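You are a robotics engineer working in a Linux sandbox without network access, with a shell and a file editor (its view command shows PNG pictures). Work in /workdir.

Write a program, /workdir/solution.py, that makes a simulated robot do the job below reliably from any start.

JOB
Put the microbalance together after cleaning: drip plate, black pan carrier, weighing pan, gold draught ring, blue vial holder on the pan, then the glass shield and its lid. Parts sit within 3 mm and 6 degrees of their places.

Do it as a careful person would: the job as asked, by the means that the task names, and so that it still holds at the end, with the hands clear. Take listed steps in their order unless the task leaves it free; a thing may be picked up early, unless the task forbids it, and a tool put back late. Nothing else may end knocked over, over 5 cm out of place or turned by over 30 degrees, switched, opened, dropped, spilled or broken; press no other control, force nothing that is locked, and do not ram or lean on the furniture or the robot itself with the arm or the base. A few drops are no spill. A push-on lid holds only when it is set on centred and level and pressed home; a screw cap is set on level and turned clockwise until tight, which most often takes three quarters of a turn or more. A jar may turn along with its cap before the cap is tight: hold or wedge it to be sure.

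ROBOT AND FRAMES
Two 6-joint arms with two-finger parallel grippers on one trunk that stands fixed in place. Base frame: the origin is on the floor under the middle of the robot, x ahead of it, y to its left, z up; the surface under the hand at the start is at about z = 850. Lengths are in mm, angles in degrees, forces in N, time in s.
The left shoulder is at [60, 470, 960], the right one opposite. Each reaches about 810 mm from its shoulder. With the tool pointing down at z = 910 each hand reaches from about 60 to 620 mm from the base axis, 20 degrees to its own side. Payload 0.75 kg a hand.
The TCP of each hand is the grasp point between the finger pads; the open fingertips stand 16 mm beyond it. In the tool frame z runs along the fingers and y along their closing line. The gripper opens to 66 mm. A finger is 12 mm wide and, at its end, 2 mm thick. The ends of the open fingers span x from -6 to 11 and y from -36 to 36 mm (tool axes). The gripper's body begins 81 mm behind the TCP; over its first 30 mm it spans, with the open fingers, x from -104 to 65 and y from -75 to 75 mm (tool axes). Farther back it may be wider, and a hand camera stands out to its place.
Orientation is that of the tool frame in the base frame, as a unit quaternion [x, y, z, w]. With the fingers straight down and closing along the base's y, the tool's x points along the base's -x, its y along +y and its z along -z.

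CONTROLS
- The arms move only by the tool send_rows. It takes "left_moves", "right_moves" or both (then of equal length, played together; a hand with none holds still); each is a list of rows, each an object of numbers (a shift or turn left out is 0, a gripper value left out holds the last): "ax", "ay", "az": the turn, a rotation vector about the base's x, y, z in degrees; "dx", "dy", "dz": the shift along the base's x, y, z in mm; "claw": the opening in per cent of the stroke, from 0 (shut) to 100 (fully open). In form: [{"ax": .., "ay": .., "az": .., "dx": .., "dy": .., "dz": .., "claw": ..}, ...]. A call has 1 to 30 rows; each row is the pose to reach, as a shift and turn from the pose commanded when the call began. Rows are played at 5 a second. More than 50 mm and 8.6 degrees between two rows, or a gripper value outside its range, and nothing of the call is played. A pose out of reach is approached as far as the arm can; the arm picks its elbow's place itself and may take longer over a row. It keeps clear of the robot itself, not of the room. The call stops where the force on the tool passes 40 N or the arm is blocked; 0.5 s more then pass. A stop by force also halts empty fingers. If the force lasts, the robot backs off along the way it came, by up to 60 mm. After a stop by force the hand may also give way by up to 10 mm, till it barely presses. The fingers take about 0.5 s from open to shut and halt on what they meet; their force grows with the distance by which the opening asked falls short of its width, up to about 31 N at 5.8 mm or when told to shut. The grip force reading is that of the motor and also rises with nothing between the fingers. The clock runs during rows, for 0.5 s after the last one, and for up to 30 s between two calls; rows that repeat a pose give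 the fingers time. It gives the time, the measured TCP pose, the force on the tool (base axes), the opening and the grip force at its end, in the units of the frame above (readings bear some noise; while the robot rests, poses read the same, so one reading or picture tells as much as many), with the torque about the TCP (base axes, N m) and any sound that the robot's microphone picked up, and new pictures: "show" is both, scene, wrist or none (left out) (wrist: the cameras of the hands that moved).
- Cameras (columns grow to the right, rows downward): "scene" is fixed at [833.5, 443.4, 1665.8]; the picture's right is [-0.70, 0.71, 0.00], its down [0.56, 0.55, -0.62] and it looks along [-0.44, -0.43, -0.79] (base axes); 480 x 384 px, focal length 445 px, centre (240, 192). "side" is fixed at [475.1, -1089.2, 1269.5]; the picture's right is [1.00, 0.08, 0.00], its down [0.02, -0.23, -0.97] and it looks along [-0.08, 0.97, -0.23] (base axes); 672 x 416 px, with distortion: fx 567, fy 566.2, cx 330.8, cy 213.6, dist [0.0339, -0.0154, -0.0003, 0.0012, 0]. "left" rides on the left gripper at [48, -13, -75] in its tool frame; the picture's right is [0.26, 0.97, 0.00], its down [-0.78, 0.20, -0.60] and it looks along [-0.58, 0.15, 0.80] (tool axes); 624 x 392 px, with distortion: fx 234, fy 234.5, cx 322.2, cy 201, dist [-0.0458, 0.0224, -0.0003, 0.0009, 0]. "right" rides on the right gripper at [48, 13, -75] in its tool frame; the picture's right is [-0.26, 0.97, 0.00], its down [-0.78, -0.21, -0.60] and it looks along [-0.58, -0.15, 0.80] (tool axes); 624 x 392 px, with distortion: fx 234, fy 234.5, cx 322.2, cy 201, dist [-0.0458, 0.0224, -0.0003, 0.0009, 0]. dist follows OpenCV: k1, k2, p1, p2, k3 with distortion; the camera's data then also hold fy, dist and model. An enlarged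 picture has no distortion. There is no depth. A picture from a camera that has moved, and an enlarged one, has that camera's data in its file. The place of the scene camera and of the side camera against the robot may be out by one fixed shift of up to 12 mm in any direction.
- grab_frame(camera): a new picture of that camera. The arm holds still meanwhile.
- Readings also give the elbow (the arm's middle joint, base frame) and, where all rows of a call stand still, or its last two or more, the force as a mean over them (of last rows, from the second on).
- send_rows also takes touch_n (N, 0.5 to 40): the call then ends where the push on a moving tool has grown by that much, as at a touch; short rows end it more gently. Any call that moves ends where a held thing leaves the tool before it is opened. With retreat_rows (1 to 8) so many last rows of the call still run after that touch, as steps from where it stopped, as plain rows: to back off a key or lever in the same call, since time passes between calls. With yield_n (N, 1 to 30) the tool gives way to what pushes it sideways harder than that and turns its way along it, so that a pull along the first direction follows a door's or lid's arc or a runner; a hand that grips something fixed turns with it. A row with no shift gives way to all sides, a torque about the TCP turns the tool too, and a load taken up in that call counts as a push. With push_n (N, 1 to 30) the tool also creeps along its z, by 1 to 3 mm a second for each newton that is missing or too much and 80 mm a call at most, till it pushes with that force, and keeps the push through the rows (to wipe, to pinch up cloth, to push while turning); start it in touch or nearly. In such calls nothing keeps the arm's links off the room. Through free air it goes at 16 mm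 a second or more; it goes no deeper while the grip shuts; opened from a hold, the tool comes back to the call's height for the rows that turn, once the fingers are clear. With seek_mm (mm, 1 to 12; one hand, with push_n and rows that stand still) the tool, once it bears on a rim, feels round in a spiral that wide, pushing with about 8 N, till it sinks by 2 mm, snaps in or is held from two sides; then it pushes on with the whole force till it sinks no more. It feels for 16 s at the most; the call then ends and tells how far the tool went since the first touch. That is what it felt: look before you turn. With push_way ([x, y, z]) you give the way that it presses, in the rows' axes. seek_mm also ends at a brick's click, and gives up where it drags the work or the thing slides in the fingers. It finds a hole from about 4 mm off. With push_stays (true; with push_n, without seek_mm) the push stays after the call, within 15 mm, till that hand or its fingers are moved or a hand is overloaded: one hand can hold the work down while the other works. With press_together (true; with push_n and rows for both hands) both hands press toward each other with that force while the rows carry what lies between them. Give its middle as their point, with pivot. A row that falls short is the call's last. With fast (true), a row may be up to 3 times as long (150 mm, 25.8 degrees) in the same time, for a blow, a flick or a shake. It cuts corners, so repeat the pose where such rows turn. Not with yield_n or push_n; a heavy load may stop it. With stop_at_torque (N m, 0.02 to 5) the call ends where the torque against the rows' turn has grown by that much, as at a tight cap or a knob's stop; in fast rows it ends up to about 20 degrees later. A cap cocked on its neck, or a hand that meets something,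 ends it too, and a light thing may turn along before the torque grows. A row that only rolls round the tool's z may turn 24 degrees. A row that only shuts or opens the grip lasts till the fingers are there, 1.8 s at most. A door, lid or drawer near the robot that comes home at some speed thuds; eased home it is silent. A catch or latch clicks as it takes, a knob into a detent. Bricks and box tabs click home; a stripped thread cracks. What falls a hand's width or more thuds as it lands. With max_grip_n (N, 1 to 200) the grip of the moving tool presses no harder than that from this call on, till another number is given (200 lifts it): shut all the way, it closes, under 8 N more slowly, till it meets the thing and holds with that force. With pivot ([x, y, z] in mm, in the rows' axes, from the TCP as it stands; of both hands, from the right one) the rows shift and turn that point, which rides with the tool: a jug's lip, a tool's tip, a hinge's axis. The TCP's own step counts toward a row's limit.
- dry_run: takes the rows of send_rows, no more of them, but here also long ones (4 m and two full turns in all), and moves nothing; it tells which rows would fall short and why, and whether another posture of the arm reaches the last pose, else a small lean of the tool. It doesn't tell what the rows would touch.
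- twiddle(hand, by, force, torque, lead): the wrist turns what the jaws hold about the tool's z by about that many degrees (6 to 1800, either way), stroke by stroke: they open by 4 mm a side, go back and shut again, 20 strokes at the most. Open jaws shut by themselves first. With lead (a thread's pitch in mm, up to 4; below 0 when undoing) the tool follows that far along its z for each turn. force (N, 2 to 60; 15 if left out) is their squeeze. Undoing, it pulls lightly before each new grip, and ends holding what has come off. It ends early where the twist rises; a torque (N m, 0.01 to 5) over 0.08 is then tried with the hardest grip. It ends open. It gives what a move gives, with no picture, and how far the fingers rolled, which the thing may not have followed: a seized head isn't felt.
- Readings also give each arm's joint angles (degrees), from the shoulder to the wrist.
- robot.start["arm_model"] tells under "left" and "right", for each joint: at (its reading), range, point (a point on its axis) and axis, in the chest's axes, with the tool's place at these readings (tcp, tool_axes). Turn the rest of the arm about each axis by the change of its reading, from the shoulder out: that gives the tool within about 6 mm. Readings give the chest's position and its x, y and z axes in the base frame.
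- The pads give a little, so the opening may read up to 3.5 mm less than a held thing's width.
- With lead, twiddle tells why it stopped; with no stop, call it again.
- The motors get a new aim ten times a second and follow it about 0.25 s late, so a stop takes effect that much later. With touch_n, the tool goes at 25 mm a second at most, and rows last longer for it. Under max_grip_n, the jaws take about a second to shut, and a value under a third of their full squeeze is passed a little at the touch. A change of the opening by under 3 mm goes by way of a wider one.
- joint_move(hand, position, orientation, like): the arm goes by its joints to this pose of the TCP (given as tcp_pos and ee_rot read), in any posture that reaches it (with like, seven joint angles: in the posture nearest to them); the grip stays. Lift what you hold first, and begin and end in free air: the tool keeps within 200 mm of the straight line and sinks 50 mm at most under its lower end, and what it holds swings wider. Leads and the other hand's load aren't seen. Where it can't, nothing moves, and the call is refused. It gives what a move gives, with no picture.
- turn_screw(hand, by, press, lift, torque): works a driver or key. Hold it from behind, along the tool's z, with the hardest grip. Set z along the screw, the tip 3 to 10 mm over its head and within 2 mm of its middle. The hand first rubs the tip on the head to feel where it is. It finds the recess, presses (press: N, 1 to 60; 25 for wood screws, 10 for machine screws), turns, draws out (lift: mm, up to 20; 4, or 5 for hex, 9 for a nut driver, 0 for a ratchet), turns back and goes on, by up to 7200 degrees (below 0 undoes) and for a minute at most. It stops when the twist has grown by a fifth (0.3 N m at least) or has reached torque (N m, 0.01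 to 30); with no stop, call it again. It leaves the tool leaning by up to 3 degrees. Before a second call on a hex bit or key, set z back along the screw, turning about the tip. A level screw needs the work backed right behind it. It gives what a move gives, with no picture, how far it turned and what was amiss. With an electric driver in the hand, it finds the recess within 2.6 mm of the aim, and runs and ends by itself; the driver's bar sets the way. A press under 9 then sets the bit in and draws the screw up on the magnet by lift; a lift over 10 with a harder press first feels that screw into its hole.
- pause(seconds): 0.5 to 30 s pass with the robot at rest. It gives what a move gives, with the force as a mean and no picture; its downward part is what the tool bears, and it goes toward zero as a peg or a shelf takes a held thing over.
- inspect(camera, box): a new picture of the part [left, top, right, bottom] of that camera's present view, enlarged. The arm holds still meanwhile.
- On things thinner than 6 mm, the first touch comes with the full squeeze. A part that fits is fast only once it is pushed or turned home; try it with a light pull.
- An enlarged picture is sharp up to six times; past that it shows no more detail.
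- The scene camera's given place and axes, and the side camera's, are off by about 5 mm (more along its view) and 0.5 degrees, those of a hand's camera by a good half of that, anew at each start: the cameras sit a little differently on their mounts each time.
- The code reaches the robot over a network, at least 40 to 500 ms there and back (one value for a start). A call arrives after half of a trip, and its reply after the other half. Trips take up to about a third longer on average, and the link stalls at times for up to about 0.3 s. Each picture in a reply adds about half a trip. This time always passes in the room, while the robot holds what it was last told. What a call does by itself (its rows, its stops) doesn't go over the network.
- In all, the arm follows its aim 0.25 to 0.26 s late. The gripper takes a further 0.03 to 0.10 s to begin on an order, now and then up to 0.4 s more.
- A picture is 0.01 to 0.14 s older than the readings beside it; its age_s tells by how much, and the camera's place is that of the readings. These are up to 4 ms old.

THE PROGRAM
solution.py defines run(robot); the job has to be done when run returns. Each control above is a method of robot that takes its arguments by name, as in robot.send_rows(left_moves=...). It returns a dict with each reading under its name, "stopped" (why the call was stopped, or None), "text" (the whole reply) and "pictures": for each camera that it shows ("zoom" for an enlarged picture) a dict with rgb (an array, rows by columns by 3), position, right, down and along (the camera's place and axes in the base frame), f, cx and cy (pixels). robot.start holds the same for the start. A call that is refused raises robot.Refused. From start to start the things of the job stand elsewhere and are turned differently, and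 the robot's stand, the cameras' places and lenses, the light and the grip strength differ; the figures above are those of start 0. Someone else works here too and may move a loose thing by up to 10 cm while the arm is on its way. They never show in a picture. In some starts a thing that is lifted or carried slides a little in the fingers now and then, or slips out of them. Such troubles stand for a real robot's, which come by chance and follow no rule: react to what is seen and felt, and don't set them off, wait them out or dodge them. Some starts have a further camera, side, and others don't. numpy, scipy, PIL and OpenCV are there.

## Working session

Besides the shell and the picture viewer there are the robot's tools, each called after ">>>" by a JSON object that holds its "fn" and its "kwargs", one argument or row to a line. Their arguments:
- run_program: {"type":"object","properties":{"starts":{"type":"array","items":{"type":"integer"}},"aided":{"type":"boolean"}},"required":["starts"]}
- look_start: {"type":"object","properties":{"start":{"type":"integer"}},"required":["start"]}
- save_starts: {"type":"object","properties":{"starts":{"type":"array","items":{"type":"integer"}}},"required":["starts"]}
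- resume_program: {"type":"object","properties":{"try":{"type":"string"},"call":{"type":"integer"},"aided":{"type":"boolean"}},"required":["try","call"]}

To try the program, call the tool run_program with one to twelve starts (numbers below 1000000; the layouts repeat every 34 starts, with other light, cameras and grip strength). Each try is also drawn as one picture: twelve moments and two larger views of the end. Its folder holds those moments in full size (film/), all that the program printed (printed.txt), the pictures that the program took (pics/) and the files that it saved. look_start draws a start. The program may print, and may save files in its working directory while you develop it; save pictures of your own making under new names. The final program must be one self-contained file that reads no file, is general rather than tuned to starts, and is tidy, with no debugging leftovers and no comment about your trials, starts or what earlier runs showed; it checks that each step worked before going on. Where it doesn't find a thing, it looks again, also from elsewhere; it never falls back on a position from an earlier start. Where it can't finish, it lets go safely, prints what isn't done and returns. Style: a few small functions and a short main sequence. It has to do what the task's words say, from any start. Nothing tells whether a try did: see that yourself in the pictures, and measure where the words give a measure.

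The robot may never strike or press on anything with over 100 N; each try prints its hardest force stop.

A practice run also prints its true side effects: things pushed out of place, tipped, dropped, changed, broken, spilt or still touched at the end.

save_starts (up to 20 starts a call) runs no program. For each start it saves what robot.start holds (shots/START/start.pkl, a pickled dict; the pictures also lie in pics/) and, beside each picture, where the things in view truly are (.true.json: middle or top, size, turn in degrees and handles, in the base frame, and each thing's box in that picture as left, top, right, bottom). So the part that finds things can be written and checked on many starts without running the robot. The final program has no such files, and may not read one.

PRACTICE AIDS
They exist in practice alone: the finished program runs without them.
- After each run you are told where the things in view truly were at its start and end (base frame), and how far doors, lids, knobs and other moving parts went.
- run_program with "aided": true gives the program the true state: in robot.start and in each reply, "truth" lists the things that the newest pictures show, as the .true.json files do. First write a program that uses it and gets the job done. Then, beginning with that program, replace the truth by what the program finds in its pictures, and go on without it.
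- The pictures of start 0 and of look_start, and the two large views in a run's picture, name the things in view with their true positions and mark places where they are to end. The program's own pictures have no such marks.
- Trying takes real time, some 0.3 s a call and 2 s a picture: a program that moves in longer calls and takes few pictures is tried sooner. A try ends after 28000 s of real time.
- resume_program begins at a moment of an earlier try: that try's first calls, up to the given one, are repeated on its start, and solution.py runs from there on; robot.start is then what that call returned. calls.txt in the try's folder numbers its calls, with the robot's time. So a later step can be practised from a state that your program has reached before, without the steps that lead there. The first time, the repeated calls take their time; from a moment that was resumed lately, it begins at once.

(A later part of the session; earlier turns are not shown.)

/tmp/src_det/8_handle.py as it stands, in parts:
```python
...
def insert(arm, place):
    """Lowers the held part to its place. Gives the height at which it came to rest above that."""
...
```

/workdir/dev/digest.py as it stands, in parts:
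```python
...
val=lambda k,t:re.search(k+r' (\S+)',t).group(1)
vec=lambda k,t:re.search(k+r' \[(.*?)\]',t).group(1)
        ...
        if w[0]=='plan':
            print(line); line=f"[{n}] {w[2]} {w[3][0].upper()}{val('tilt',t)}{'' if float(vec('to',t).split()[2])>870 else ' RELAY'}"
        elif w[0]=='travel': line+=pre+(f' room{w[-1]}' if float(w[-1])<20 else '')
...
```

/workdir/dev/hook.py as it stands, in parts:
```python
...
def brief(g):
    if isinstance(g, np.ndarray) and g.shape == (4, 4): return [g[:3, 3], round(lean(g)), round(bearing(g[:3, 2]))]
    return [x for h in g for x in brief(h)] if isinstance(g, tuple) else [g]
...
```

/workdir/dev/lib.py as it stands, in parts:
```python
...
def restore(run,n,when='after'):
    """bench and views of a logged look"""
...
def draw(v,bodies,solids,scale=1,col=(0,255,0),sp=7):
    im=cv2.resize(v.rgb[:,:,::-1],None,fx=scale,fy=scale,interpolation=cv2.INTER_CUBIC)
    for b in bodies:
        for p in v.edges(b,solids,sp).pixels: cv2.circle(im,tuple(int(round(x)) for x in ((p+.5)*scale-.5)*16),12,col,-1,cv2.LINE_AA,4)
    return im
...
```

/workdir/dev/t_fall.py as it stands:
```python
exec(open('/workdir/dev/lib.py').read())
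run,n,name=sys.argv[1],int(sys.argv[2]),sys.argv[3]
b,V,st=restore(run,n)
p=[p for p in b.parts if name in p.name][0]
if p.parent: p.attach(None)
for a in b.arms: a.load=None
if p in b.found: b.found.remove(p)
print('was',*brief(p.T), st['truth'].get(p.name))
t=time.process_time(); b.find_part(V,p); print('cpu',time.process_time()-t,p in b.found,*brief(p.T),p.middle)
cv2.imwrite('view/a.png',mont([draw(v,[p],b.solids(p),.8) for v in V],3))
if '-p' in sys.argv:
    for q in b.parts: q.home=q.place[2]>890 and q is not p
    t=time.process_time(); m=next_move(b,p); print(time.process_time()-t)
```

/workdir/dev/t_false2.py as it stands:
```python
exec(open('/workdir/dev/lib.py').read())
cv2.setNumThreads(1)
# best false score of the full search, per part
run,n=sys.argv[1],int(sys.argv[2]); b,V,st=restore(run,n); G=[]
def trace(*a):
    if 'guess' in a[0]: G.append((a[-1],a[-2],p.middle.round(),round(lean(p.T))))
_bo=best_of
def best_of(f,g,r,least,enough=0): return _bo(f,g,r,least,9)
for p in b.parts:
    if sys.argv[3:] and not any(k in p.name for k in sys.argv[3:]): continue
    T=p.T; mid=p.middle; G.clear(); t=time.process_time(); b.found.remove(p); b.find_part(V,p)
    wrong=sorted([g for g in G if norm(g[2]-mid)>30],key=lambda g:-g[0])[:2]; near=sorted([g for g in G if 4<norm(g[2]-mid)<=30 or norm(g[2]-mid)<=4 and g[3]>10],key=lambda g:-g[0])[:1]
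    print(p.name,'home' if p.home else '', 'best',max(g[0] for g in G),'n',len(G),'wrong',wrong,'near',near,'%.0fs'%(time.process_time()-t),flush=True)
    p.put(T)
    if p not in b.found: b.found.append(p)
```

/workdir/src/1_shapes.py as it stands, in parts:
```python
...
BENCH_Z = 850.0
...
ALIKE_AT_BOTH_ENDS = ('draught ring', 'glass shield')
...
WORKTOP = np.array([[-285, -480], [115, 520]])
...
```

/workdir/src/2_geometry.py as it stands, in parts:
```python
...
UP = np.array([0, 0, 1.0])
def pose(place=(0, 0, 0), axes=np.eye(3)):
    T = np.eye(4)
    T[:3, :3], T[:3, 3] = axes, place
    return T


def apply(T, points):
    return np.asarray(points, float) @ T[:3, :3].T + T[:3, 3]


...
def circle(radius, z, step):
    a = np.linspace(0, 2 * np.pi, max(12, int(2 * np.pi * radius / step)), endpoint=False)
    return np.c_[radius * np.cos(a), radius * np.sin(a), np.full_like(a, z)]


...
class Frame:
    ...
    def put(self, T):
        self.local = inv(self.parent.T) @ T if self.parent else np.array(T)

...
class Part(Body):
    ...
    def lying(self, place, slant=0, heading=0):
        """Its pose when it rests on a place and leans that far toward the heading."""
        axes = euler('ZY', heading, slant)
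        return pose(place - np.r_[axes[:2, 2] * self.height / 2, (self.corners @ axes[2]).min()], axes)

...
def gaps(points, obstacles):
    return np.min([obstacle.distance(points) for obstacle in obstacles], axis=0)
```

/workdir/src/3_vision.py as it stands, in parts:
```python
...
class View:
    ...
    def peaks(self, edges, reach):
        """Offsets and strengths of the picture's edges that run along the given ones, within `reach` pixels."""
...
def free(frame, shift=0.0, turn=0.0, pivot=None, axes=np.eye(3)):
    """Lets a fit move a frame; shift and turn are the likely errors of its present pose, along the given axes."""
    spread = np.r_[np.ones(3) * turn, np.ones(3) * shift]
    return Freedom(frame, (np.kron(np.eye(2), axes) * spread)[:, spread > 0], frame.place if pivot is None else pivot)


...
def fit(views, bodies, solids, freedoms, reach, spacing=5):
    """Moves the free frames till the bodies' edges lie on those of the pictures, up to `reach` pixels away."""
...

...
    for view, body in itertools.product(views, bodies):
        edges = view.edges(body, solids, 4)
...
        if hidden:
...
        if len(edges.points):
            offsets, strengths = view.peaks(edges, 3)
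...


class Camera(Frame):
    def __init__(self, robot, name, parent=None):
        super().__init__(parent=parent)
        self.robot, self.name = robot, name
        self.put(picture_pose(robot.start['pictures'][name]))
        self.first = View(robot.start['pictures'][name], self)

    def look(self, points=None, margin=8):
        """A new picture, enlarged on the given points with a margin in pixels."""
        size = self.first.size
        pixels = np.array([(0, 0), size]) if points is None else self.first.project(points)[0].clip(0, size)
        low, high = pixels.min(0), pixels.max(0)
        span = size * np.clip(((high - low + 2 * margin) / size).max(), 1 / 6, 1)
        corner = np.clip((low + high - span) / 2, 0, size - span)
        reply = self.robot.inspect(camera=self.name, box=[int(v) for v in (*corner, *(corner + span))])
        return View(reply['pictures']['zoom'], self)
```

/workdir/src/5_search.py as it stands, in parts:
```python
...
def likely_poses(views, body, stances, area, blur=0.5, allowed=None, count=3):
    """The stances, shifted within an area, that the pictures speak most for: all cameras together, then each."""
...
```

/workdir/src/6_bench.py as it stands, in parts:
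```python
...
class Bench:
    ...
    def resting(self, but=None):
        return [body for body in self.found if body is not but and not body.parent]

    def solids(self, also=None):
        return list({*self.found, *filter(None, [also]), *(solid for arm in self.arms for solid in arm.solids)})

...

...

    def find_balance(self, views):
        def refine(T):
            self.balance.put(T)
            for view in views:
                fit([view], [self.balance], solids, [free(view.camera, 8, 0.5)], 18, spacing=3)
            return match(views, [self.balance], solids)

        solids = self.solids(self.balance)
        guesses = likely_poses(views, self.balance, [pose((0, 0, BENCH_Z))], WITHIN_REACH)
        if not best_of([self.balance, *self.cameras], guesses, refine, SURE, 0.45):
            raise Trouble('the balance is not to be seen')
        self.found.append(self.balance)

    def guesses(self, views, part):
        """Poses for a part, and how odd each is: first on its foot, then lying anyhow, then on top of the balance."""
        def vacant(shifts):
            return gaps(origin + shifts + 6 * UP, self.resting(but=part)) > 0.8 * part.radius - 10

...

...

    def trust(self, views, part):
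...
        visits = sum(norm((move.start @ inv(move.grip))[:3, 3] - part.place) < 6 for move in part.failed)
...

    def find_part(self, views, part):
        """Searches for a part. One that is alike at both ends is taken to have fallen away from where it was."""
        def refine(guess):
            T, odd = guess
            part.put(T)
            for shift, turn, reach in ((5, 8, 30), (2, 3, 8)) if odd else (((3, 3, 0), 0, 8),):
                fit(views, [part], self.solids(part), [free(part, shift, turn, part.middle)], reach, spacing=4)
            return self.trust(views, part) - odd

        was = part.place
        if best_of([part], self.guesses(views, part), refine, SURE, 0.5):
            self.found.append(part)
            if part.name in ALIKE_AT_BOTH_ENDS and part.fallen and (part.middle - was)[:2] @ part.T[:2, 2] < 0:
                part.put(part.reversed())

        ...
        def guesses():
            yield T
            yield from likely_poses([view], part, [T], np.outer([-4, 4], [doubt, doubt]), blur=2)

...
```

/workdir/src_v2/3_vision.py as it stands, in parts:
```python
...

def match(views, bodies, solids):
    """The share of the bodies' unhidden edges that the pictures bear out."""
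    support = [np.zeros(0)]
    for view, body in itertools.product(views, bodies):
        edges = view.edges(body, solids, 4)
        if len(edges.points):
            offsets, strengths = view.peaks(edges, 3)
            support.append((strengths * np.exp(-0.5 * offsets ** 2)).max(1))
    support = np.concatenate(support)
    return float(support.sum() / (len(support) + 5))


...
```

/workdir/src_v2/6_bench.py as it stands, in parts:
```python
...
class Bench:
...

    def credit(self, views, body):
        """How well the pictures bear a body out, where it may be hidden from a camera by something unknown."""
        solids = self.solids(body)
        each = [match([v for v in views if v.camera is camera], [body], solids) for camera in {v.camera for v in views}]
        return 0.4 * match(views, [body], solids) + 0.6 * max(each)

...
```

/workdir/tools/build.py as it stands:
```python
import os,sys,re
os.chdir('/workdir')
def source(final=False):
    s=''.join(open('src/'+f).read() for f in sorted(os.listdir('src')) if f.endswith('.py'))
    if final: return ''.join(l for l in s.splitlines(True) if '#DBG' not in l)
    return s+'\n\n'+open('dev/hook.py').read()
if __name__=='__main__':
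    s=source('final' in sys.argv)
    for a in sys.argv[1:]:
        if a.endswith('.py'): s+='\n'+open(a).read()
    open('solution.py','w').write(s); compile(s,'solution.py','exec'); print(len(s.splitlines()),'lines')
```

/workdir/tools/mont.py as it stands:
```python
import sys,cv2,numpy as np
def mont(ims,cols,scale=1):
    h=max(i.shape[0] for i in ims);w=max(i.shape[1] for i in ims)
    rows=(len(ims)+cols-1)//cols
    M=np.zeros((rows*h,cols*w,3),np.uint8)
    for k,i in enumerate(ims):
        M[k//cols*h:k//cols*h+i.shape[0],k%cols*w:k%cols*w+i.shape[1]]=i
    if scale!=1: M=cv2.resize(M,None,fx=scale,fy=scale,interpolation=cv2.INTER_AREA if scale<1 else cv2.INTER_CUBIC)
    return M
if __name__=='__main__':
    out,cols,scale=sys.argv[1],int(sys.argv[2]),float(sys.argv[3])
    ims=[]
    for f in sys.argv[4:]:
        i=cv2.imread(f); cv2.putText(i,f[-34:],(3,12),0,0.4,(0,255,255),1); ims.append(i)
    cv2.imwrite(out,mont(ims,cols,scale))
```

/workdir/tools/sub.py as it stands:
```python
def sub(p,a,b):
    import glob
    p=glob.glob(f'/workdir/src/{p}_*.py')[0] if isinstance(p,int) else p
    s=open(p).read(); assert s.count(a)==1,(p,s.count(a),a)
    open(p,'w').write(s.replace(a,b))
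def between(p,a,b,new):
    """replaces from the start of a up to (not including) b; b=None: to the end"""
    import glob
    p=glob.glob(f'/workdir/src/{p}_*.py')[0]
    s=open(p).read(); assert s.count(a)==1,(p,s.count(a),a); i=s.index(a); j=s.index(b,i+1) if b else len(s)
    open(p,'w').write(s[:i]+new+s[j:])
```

```bash
cd /workdir && cat tools/sub.py && cat > /tmp/ed.py <<'E'
import sys; sys.path.insert(0,'/workdir/tools')
from sub import *
between(3,'def match(views, bodies, solids):','class Camera(Frame):','''def match(views, bodies, solids, hidden=0):
    """The share of the bodies' edges that the pictures bear out. Those behind other things count by `hidden`."""
    support, count = 0, 5
    for view, body in itertools.product(views, bodies):
        edges = view.edges(body, solids, 4)
        count += len(edges.points)
        if hidden:
            count += hidden * (len(view.edges(body, [body], 4).points) - len(edges.points))
        if len(edges.points):
            offsets, strengths = view.peaks(edges, 3)
            support += (strengths * np.exp(-0.5 * offsets ** 2)).max(1).sum()
    return float(support / count)


''')
between(6,'    def credit(self, views, body):','    def find_balance','''    def credit(self, views, body, hidden=0):
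        """How well the pictures bear a body out, where something unknown may hide it from one camera."""
        groups = [views] + [[v for v in views if v.camera is camera] for camera in {v.camera for v in views}]
        together, *each = (match(group, [body], self.solids(body), hidden) for group in groups)
        return 0.4 * together + 0.6 * max(each)

''')
between(6,'    def guesses(self, views, part):','    def find_part','''    def guesses(self, views, part):
        """Poses for a part, and how odd each is: first on its foot, then lying anyhow, then on top of the balance."""
        def vacant(shifts):
            return gaps(origin + shifts + 6 * UP, self.resting(but=part)) > 0.8 * part.radius - 10

        def stances(*heights):
            turn = 180 if part.name in ALIKE_AT_BOTH_ENDS else 360
            return [part.lying(origin + height * UP, slant, heading) for height in set(heights)
                    for slant in (0, *part.shape.slants) for heading in range(0, turn, 20 if slant % 180 else turn)]

        origin, top = self.balance.place, np.outer([-100, 100], [1, 1])
        yield from ((T, 0) for T in likely_poses(views, part, [pose(origin)], WORKTOP, allowed=vacant))
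        yield from ((T, 0.04) for T in likely_poses(views, part, stances(0), WORKTOP, 1.5, vacant, count=6))
        yield from ((T, 0.1) for T in likely_poses(views, part, stances(52, part.shape.seat), top, 1.5, count=4))

    def trust(self, views, part):
        """The credit of a part's pose, less if it cuts into other things or a hand has been there in vain."""
        points = apply(part.T, part.corners)
        sunk = (gaps(points, self.resting(but=part)) < -4).mean() * (points[:, 2].min() < BENCH_Z + 20)
        visits = sum(norm((move.start @ inv(move.grip))[:3, 3] - part.place) < 6 for move in part.failed)
        return self.credit(views, part, hidden=0.5) - 2 * sunk - 0.07 * min(2, visits)

''')
E
python /tmp/ed.py && (timeout 560 python dev/t_false2.py 012_start4 1 carrier holder plate lid > /tmp/a.txt &  timeout 560 python dev/t_false2.py 012_start4 1 weighing ring glass > /tmp/b.txt; wait); cat /tmp/a.txt /tmp/b.txt
```

```text
def sub(p,a,b):
    import glob
    p=glob.glob(f'/workdir/src/{p}_*.py')[0] if isinstance(p,int) else p
    s=open(p).read(); assert s.count(a)==1,(p,s.count(a),a)
    open(p,'w').write(s.replace(a,b))
def between(p,a,b,new):
    """replaces from the start of a up to (not including) b; b=None: to the end"""
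    import glob
    p=glob.glob(f'/workdir/src/{p}_*.py')[0]
    s=open(p).read(); assert s.count(a)==1,(p,s.count(a),a); i=s.index(a); j=s.index(b,i+1) if b else len(s)
    open(p,'w').write(s[:i]+new+s[j:])
drip plate  best 0.72 n 31 wrong [(np.float64(0.26), 0.1, array([585., -79., 912.]), 5), (np.float64(0.17), 0.1, array([503., 140., 918.]), 3)] near [(np.float64(0.23), 0, array([ 543., -129.,  857.]), 0)] 39s
pan carrier  best 0.81 n 34 wrong [(np.float64(0.5), 0.04, array([633., 371., 864.]), 52), (np.float64(0.49), 0.04, array([634., 358., 864.]), 52)] near [(np.float64(0.51), 0.04, array([359.,  35., 866.]), 58)] 53s
vial holder  best 0.72 n 32 wrong [(np.float64(0.33), 0.1, array([586., 130., 911.]), 101), (np.float64(0.32), 0.1, array([565., 131., 918.]), 101)] near [(np.float64(0.17), 0.04, array([ 346., -148.,  863.]), 104)] 33s
shield lid  best 0.71 n 31 wrong [(np.float64(0.22), 0.1, array([ 596.,   70., 1009.]), 10), (np.float64(0.19), 0.1, array([532.,  38., 909.]), 3)] near [(np.float64(0.3), 0, array([535., 290., 866.]), 0)] 34s
weighing pan  best 0.76 n 33 wrong [(np.float64(0.54), 0.04, array([ 604., -256.,  874.]), 91), (np.float64(0.52), 0.04, array([ 598., -277.,  876.]), 90)] near [(np.float64(0.76), 0.04, array([284., 191., 857.]), 180)] 45s
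draught ring  best 0.73 n 26 wrong [(np.float64(0.68), 0.04, array([ 612., -287.,  882.]), 90), (np.float64(0.51), 0.04, array([542., 492., 877.]), 18)] near [(np.float64(0.4), 0.04, array([364., -82., 870.]), 98)] 37s
glass shield  best 0.76 n 28 wrong [(np.float64(0.76), 0.04, array([ 457., -410.,  898.]), 90), (np.float64(0.3), 0.04, array([547., 153., 907.]), 100)] near [(np.float64(0.35), 0.04, array([394., 195., 904.]), 90)] 88s
```

```bash
cd /workdir && cat > /tmp/v.py <<'E'
exec(open('/workdir/dev/lib.py').read())
b,V,st=restore('012_start4',1)
P={p.name.split()[1]:p for p in b.parts}
best={}
for k,xy,sl in (('shield',(457,-410),90),('ring',(612,-287),90),('pan',(604,-256),90),('carrier',(633,371),56)):
    p=P[k]; sc=[]
    for h in range(0,360,10):
        p.put(p.lying(np.r_[xy,850],sl,h)); fit(V,[p],b.solids(p),[free(p,2,3,p.middle)],8,spacing=4); sc.append((b.trust(V,p),p.T))
    s,T=max(sc,key=lambda a:a[0]); p.put(T); print(k,s,*brief(T),[len(v.edges(p,b.solids(p),4).points) for v in V])
cv2.imwrite('view/a.png',mont([draw(v,[P[k] for k in ('shield','ring','pan','carrier')],b.solids(),.9,sp=4) for v in V],3))
E
python /tmp/v.py
```

```text
shield 0.807850182056427 [ 420.2 -375.9  897.9] 90 -43 [128, 0, 0, 0, 0, 0]
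ring 0.7178725600242615 [ 593.3 -272.6  881.8] 90 -38 [90, 0, 0, 14, 0, 0]
pan 0.32439951896667485 [ 597.6 -251.1  874.5] 90 -39 [61, 0, 0, 10, 0, 0]
carrier 0.5339766144752502 [623.8 370.8 856.8] 52 0 [0, 0, 0, 56, 73, 98]
```

View /workdir/view/a.png

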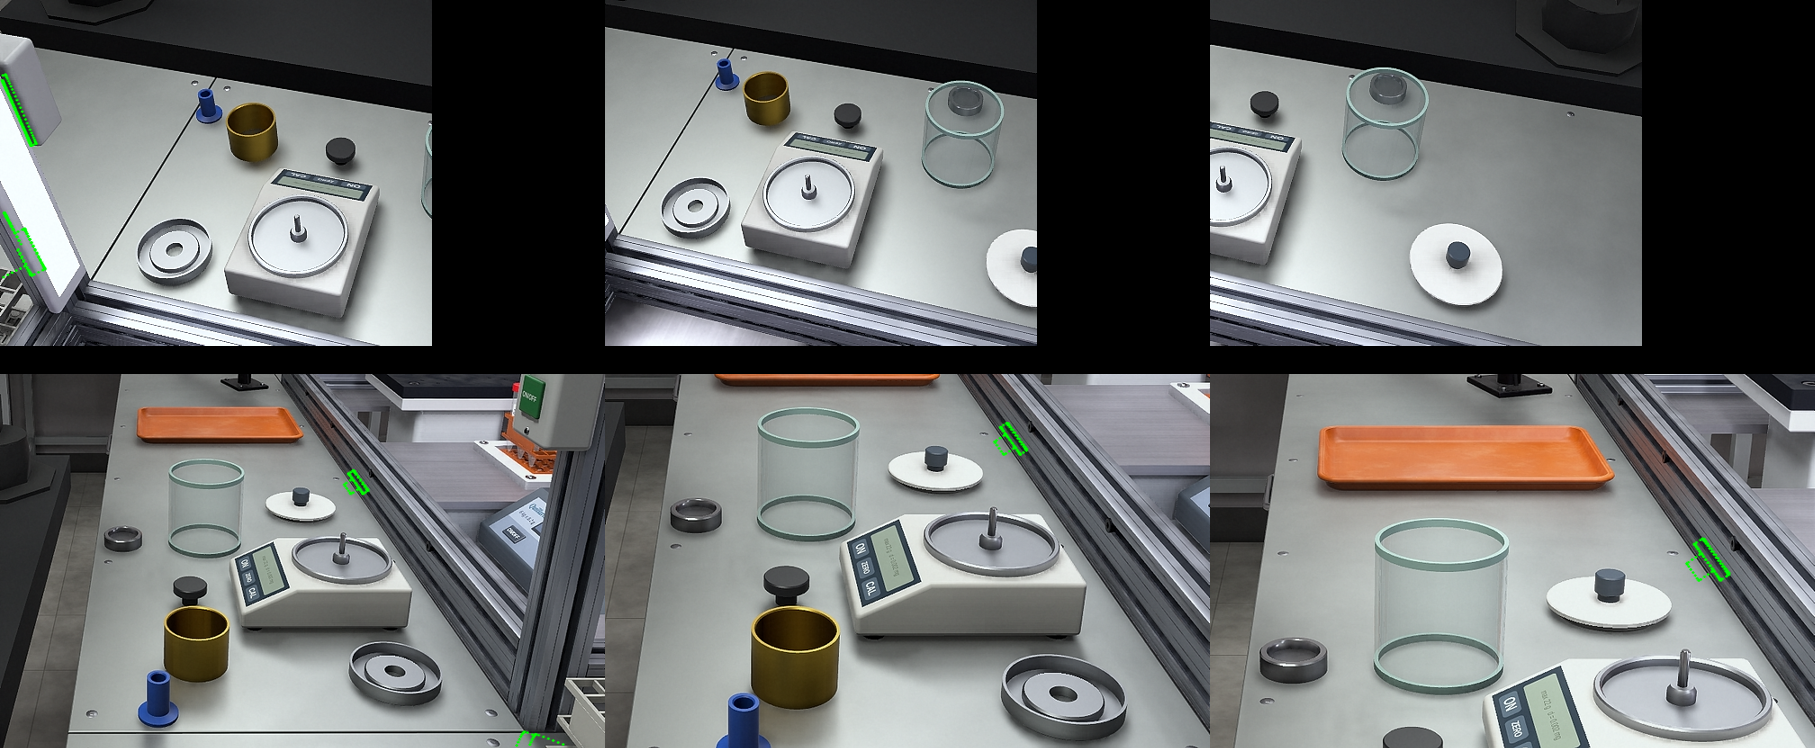

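```bash
cd /workdir && cat > /tmp/ed.py <<'E'
import sys; sys.path.insert(0,'/workdir/tools')
from sub import *
between(3,'def match(views, bodies, solids, hidden=0):','class Camera(Frame):','''def match(views, bodies, solids, strict=False):
    """The share of the bodies' unhidden edges that the pictures bear out.

    If strict, an edge behind something else counts as half a miss, and the worst direction of edges decides.
    """
    def weights(edges):
        return (edges.normals @ circle(1, 0, 1)[:6, :2].T) ** 4 if strict else np.ones((len(edges.points), 1))

    support, count = 0, 5
    for view, body in itertools.product(views, bodies):
        edges = view.edges(body, solids, 4)
        count += (weights(edges).sum(0) + weights(view.edges(body, [body], 4) if strict else edges).sum(0)) / 2
        if len(edges.points):
            offsets, strengths = view.peaks(edges, 3)
            support += (strengths * np.exp(-0.5 * offsets ** 2)).max(1) @ weights(edges)
    return float(np.min(support / count))


''')
sub(6,'def credit(self, views, body, hidden=0):','def credit(self, views, body, strict=False):')
sub(6,'self.solids(body), hidden)','self.solids(body), strict)')
sub(6,'hidden=0.5)','strict=True)')
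sub(6,'return self.credit(views, part, strict=True) - 2 * sunk - 0.07 * min(2, visits)','return self.credit(views, part, strict=True) - 2 * float(sunk) - 0.07 * min(2, visits)')
E
python /tmp/ed.py && (timeout 560 python dev/t_false2.py 012_start4 1 carrier holder plate lid > /tmp/a.txt &  timeout 560 python dev/t_false2.py 012_start4 1 weighing ring glass > /tmp/b.txt; wait); cat /tmp/a.txt /tmp/b.txt | sed 's/np.float64//g; s/array//g'
cat > dev/t_trust.py <<'E'
exec(open('/workdir/dev/lib.py').read())
# trust of the true poses in the first survey
for run in sorted(glob.glob('runs/%s_*'%sys.argv[1])):
    run=os.path.basename(run); n=[int(l.split('look')[1].split()[0]) for l in open(f'runs/{run}/trace.txt') if ' update ' in l][0]
    b,V,st=restore(run,n); S=[v for v in V if v.camera.name=='scene']
    print(run[4:].ljust(8),*['%s %.2f/%.2f/%.2f'%(p.name.split()[1][:4],b.credit(V,p),b.trust(V,p),b.trust(S,p)) for p in b.parts])
E
python dev/t_trust.py 012
```

```text
drip plate  best 0.68 n 31 wrong [(0.17, 0.1, ([585., -79., 912.]), 5), (0.1, 0.1, ([503., 140., 918.]), 3)] near [(0.16, 0, ([ 543., -129.,  857.]), 0)] 38s
pan carrier  best 0.78 n 34 wrong [(0.27, 0, ([ 347., -150.,  862.]), 0), (0.21, 0, ([ 327., -188.,  862.]), 0)] near [(0.4, 0.04, ([359.,  35., 866.]), 58)] 53s
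vial holder  best 0.66 n 32 wrong [(0.17, 0.1, ([562.,  14., 914.]), 102), (0.16, 0.1, ([490.,  13., 920.]), 103)] near [(0.12, 0.04, ([ 346., -148.,  863.]), 104)] 32s
shield lid  best 0.66 n 31 wrong [(0.19, 0.1, ([ 596.,   70., 1009.]), 10), (0.13, 0.1, ([581., -70., 918.]), 11)] near [(0.22, 0, ([535., 290., 866.]), 0)] 34s
weighing pan  best 0.71 n 33 wrong [(0.3, 0.1, ([609., -64., 942.]), 173), (0.2, 0.1, ([440., -43., 928.]), 74)] near [(0.71, 0.04, ([284., 191., 857.]), 180)] 44s
draught ring  best 0.7 n 26 wrong [(0.28, 0.04, ([338., -95., 889.]), 94), (0.27, 0, ([ 525., -160.,  873.]), 0)] near [(0.35, 0.04, ([364., -82., 870.]), 98)] 36s
glass shield  best 0.7 n 28 wrong [(0.2, 0.1, ([612.,  65., 956.]), 81), (0.19, 0.1, ([607.,  65., 960.]), 5)] near [(0.26, 0.04, ([394., 195., 904.]), 90)] 86s
start1   plat 0.71/0.63/0.63 carr 0.77/0.72/0.70 pan 0.59/0.52/0.53 ring 0.66/0.60/0.61 hold 0.70/0.65/0.65 shie 0.80/0.74/0.57 lid 0.72/0.70/0.70
start10  plat 0.68/0.63/0.64 carr 0.76/0.59/0.42 pan 0.68/0.63/0.64 ring 0.76/0.72/0.63 hold 0.71/0.55/0.57 shie 0.80/0.76/0.68 lid 0.68/0.51/0.57
start11  plat 0.70/0.69/0.62 carr 0.76/0.72/0.72 pan 0.62/0.58/0.57 ring 0.68/0.66/0.57 hold 0.67/0.63/0.58 shie 0.79/0.76/0.70 lid 0.72/0.57/0.63
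start13  plat 0.68/0.65/0.66 carr 0.75/0.70/0.72 pan 0.63/0.60/0.63 ring 0.72/0.69/0.60 hold 0.67/0.59/0.62 shie 0.71/0.68/0.68 lid 0.57/0.51/0.40
start15  plat 0.65/0.63/0.58 carr 0.74/0.72/0.66 pan 0.62/0.55/0.54 ring 0.63/0.60/0.47 hold 0.66/0.61/0.59 shie 0.69/0.62/0.40 lid 0.67/0.52/0.54
start16  plat 0.64/0.61/0.61 carr 0.77/0.73/0.74 pan 0.68/0.63/0.64 ring 0.68/0.65/0.66 hold 0.64/0.59/0.56 shie 0.79/0.72/0.70 lid 0.69/0.68/0.69
start23  plat 0.72/0.70/0.67 carr 0.78/0.73/0.73 pan 0.63/0.60/0.61 ring 0.73/0.70/0.68 hold 0.72/0.67/0.68 shie 0.73/0.61/0.56 lid 0.67/0.56/0.60
start29  plat 0.66/0.60/0.63 carr 0.77/0.72/0.73 pan 0.68/0.62/0.68 ring 0.68/0.65/0.64 hold 0.68/0.61/0.60 shie 0.77/0.73/0.63 lid 0.60/0.53/0.53
start4   plat 0.72/0.68/0.66 carr 0.81/0.78/0.78 pan 0.65/0.60/0.43 ring 0.73/0.70/0.65 hold 0.72/0.66/0.62 shie 0.74/0.70/0.70 lid 0.71/0.66/0.67
start6   plat 0.66/0.61/0.63 carr 0.79/0.76/0.75 pan 0.69/0.63/0.62 ring 0.71/0.66/0.59 hold 0.72/0.64/0.58 shie 0.82/0.79/0.64 lid 0.67/0.64/0.42
start7   plat 0.69/0.65/0.66 carr 0.77/0.72/0.74 pan 0.63/0.59/0.63 ring 0.69/0.65/0.65 hold 0.70/0.64/0.65 shie 0.76/0.72/0.73 lid 0.67/0.58/0.65
start8   plat 0.70/0.65/0.67 carr 0.80/0.76/0.75 pan 0.69/0.66/0.65 ring 0.69/0.61/0.59 hold 0.72/0.60/0.65 shie 0.82/0.78/0.72 lid 0.56/0.47/0.43
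```

```bash
cd /workdir && python - <<'E'
import re
p='dev/digest.py'; s=open(p).read()
s=s.replace("""{'' if float(vec('to',t).split()[2])>870 else ' RELAY'}\"""","""{' LAY' if int(re.search(r'to \\[.*?\\] (\\d+)',t).group(1))>45 else '' if float(vec('to',t).split()[2])>870 else ' RELAY'} c{val('cost',t)}\"""") if False else s
s=s.replace("""            print(line); line=f"[{n}] {w[2]} {w[3][0].upper()}{val('tilt',t)}{'' if float(vec('to',t).split()[2])>870 else ' RELAY'}\"""",
"""            to,fr=(int(re.search(k+r' \\[.*?\\] (\\d+)',t).group(1)) for k in('to','from'))
            kind=' LAY' if to>45 else '' if float(vec('to',t).split()[2])>870 else ' RELAY'
            print(line); line=f"[{n}] {w[2]} {w[3][0].upper()}{val('tilt',t)}{kind}{f' FROM{fr}' if fr>3 else ''} c{float(val('cost',t)):.0f}\"""")
open(p,'w').write(s)
E
grep -n "kind" dev/digest.py; python tools/build.py && python dev/t_flow.py 12
```

```text
18:            kind=' LAY' if to>45 else '' if float(vec('to',t).split()[2])>870 else ' RELAY'
19:            print(line); line=f"[{n}] {w[2]} {w[3][0].upper()}{val('tilt',t)}{kind}{f' FROM{fr}' if fr>3 else ''} c{float(val('cost',t)):.0f}"
1252 lines
12 L30(1) L20(0) L20(0) L30(1) L20(0) L20(0) L20(0) | rows 1354 calls 164 30s travel 1.8s
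```

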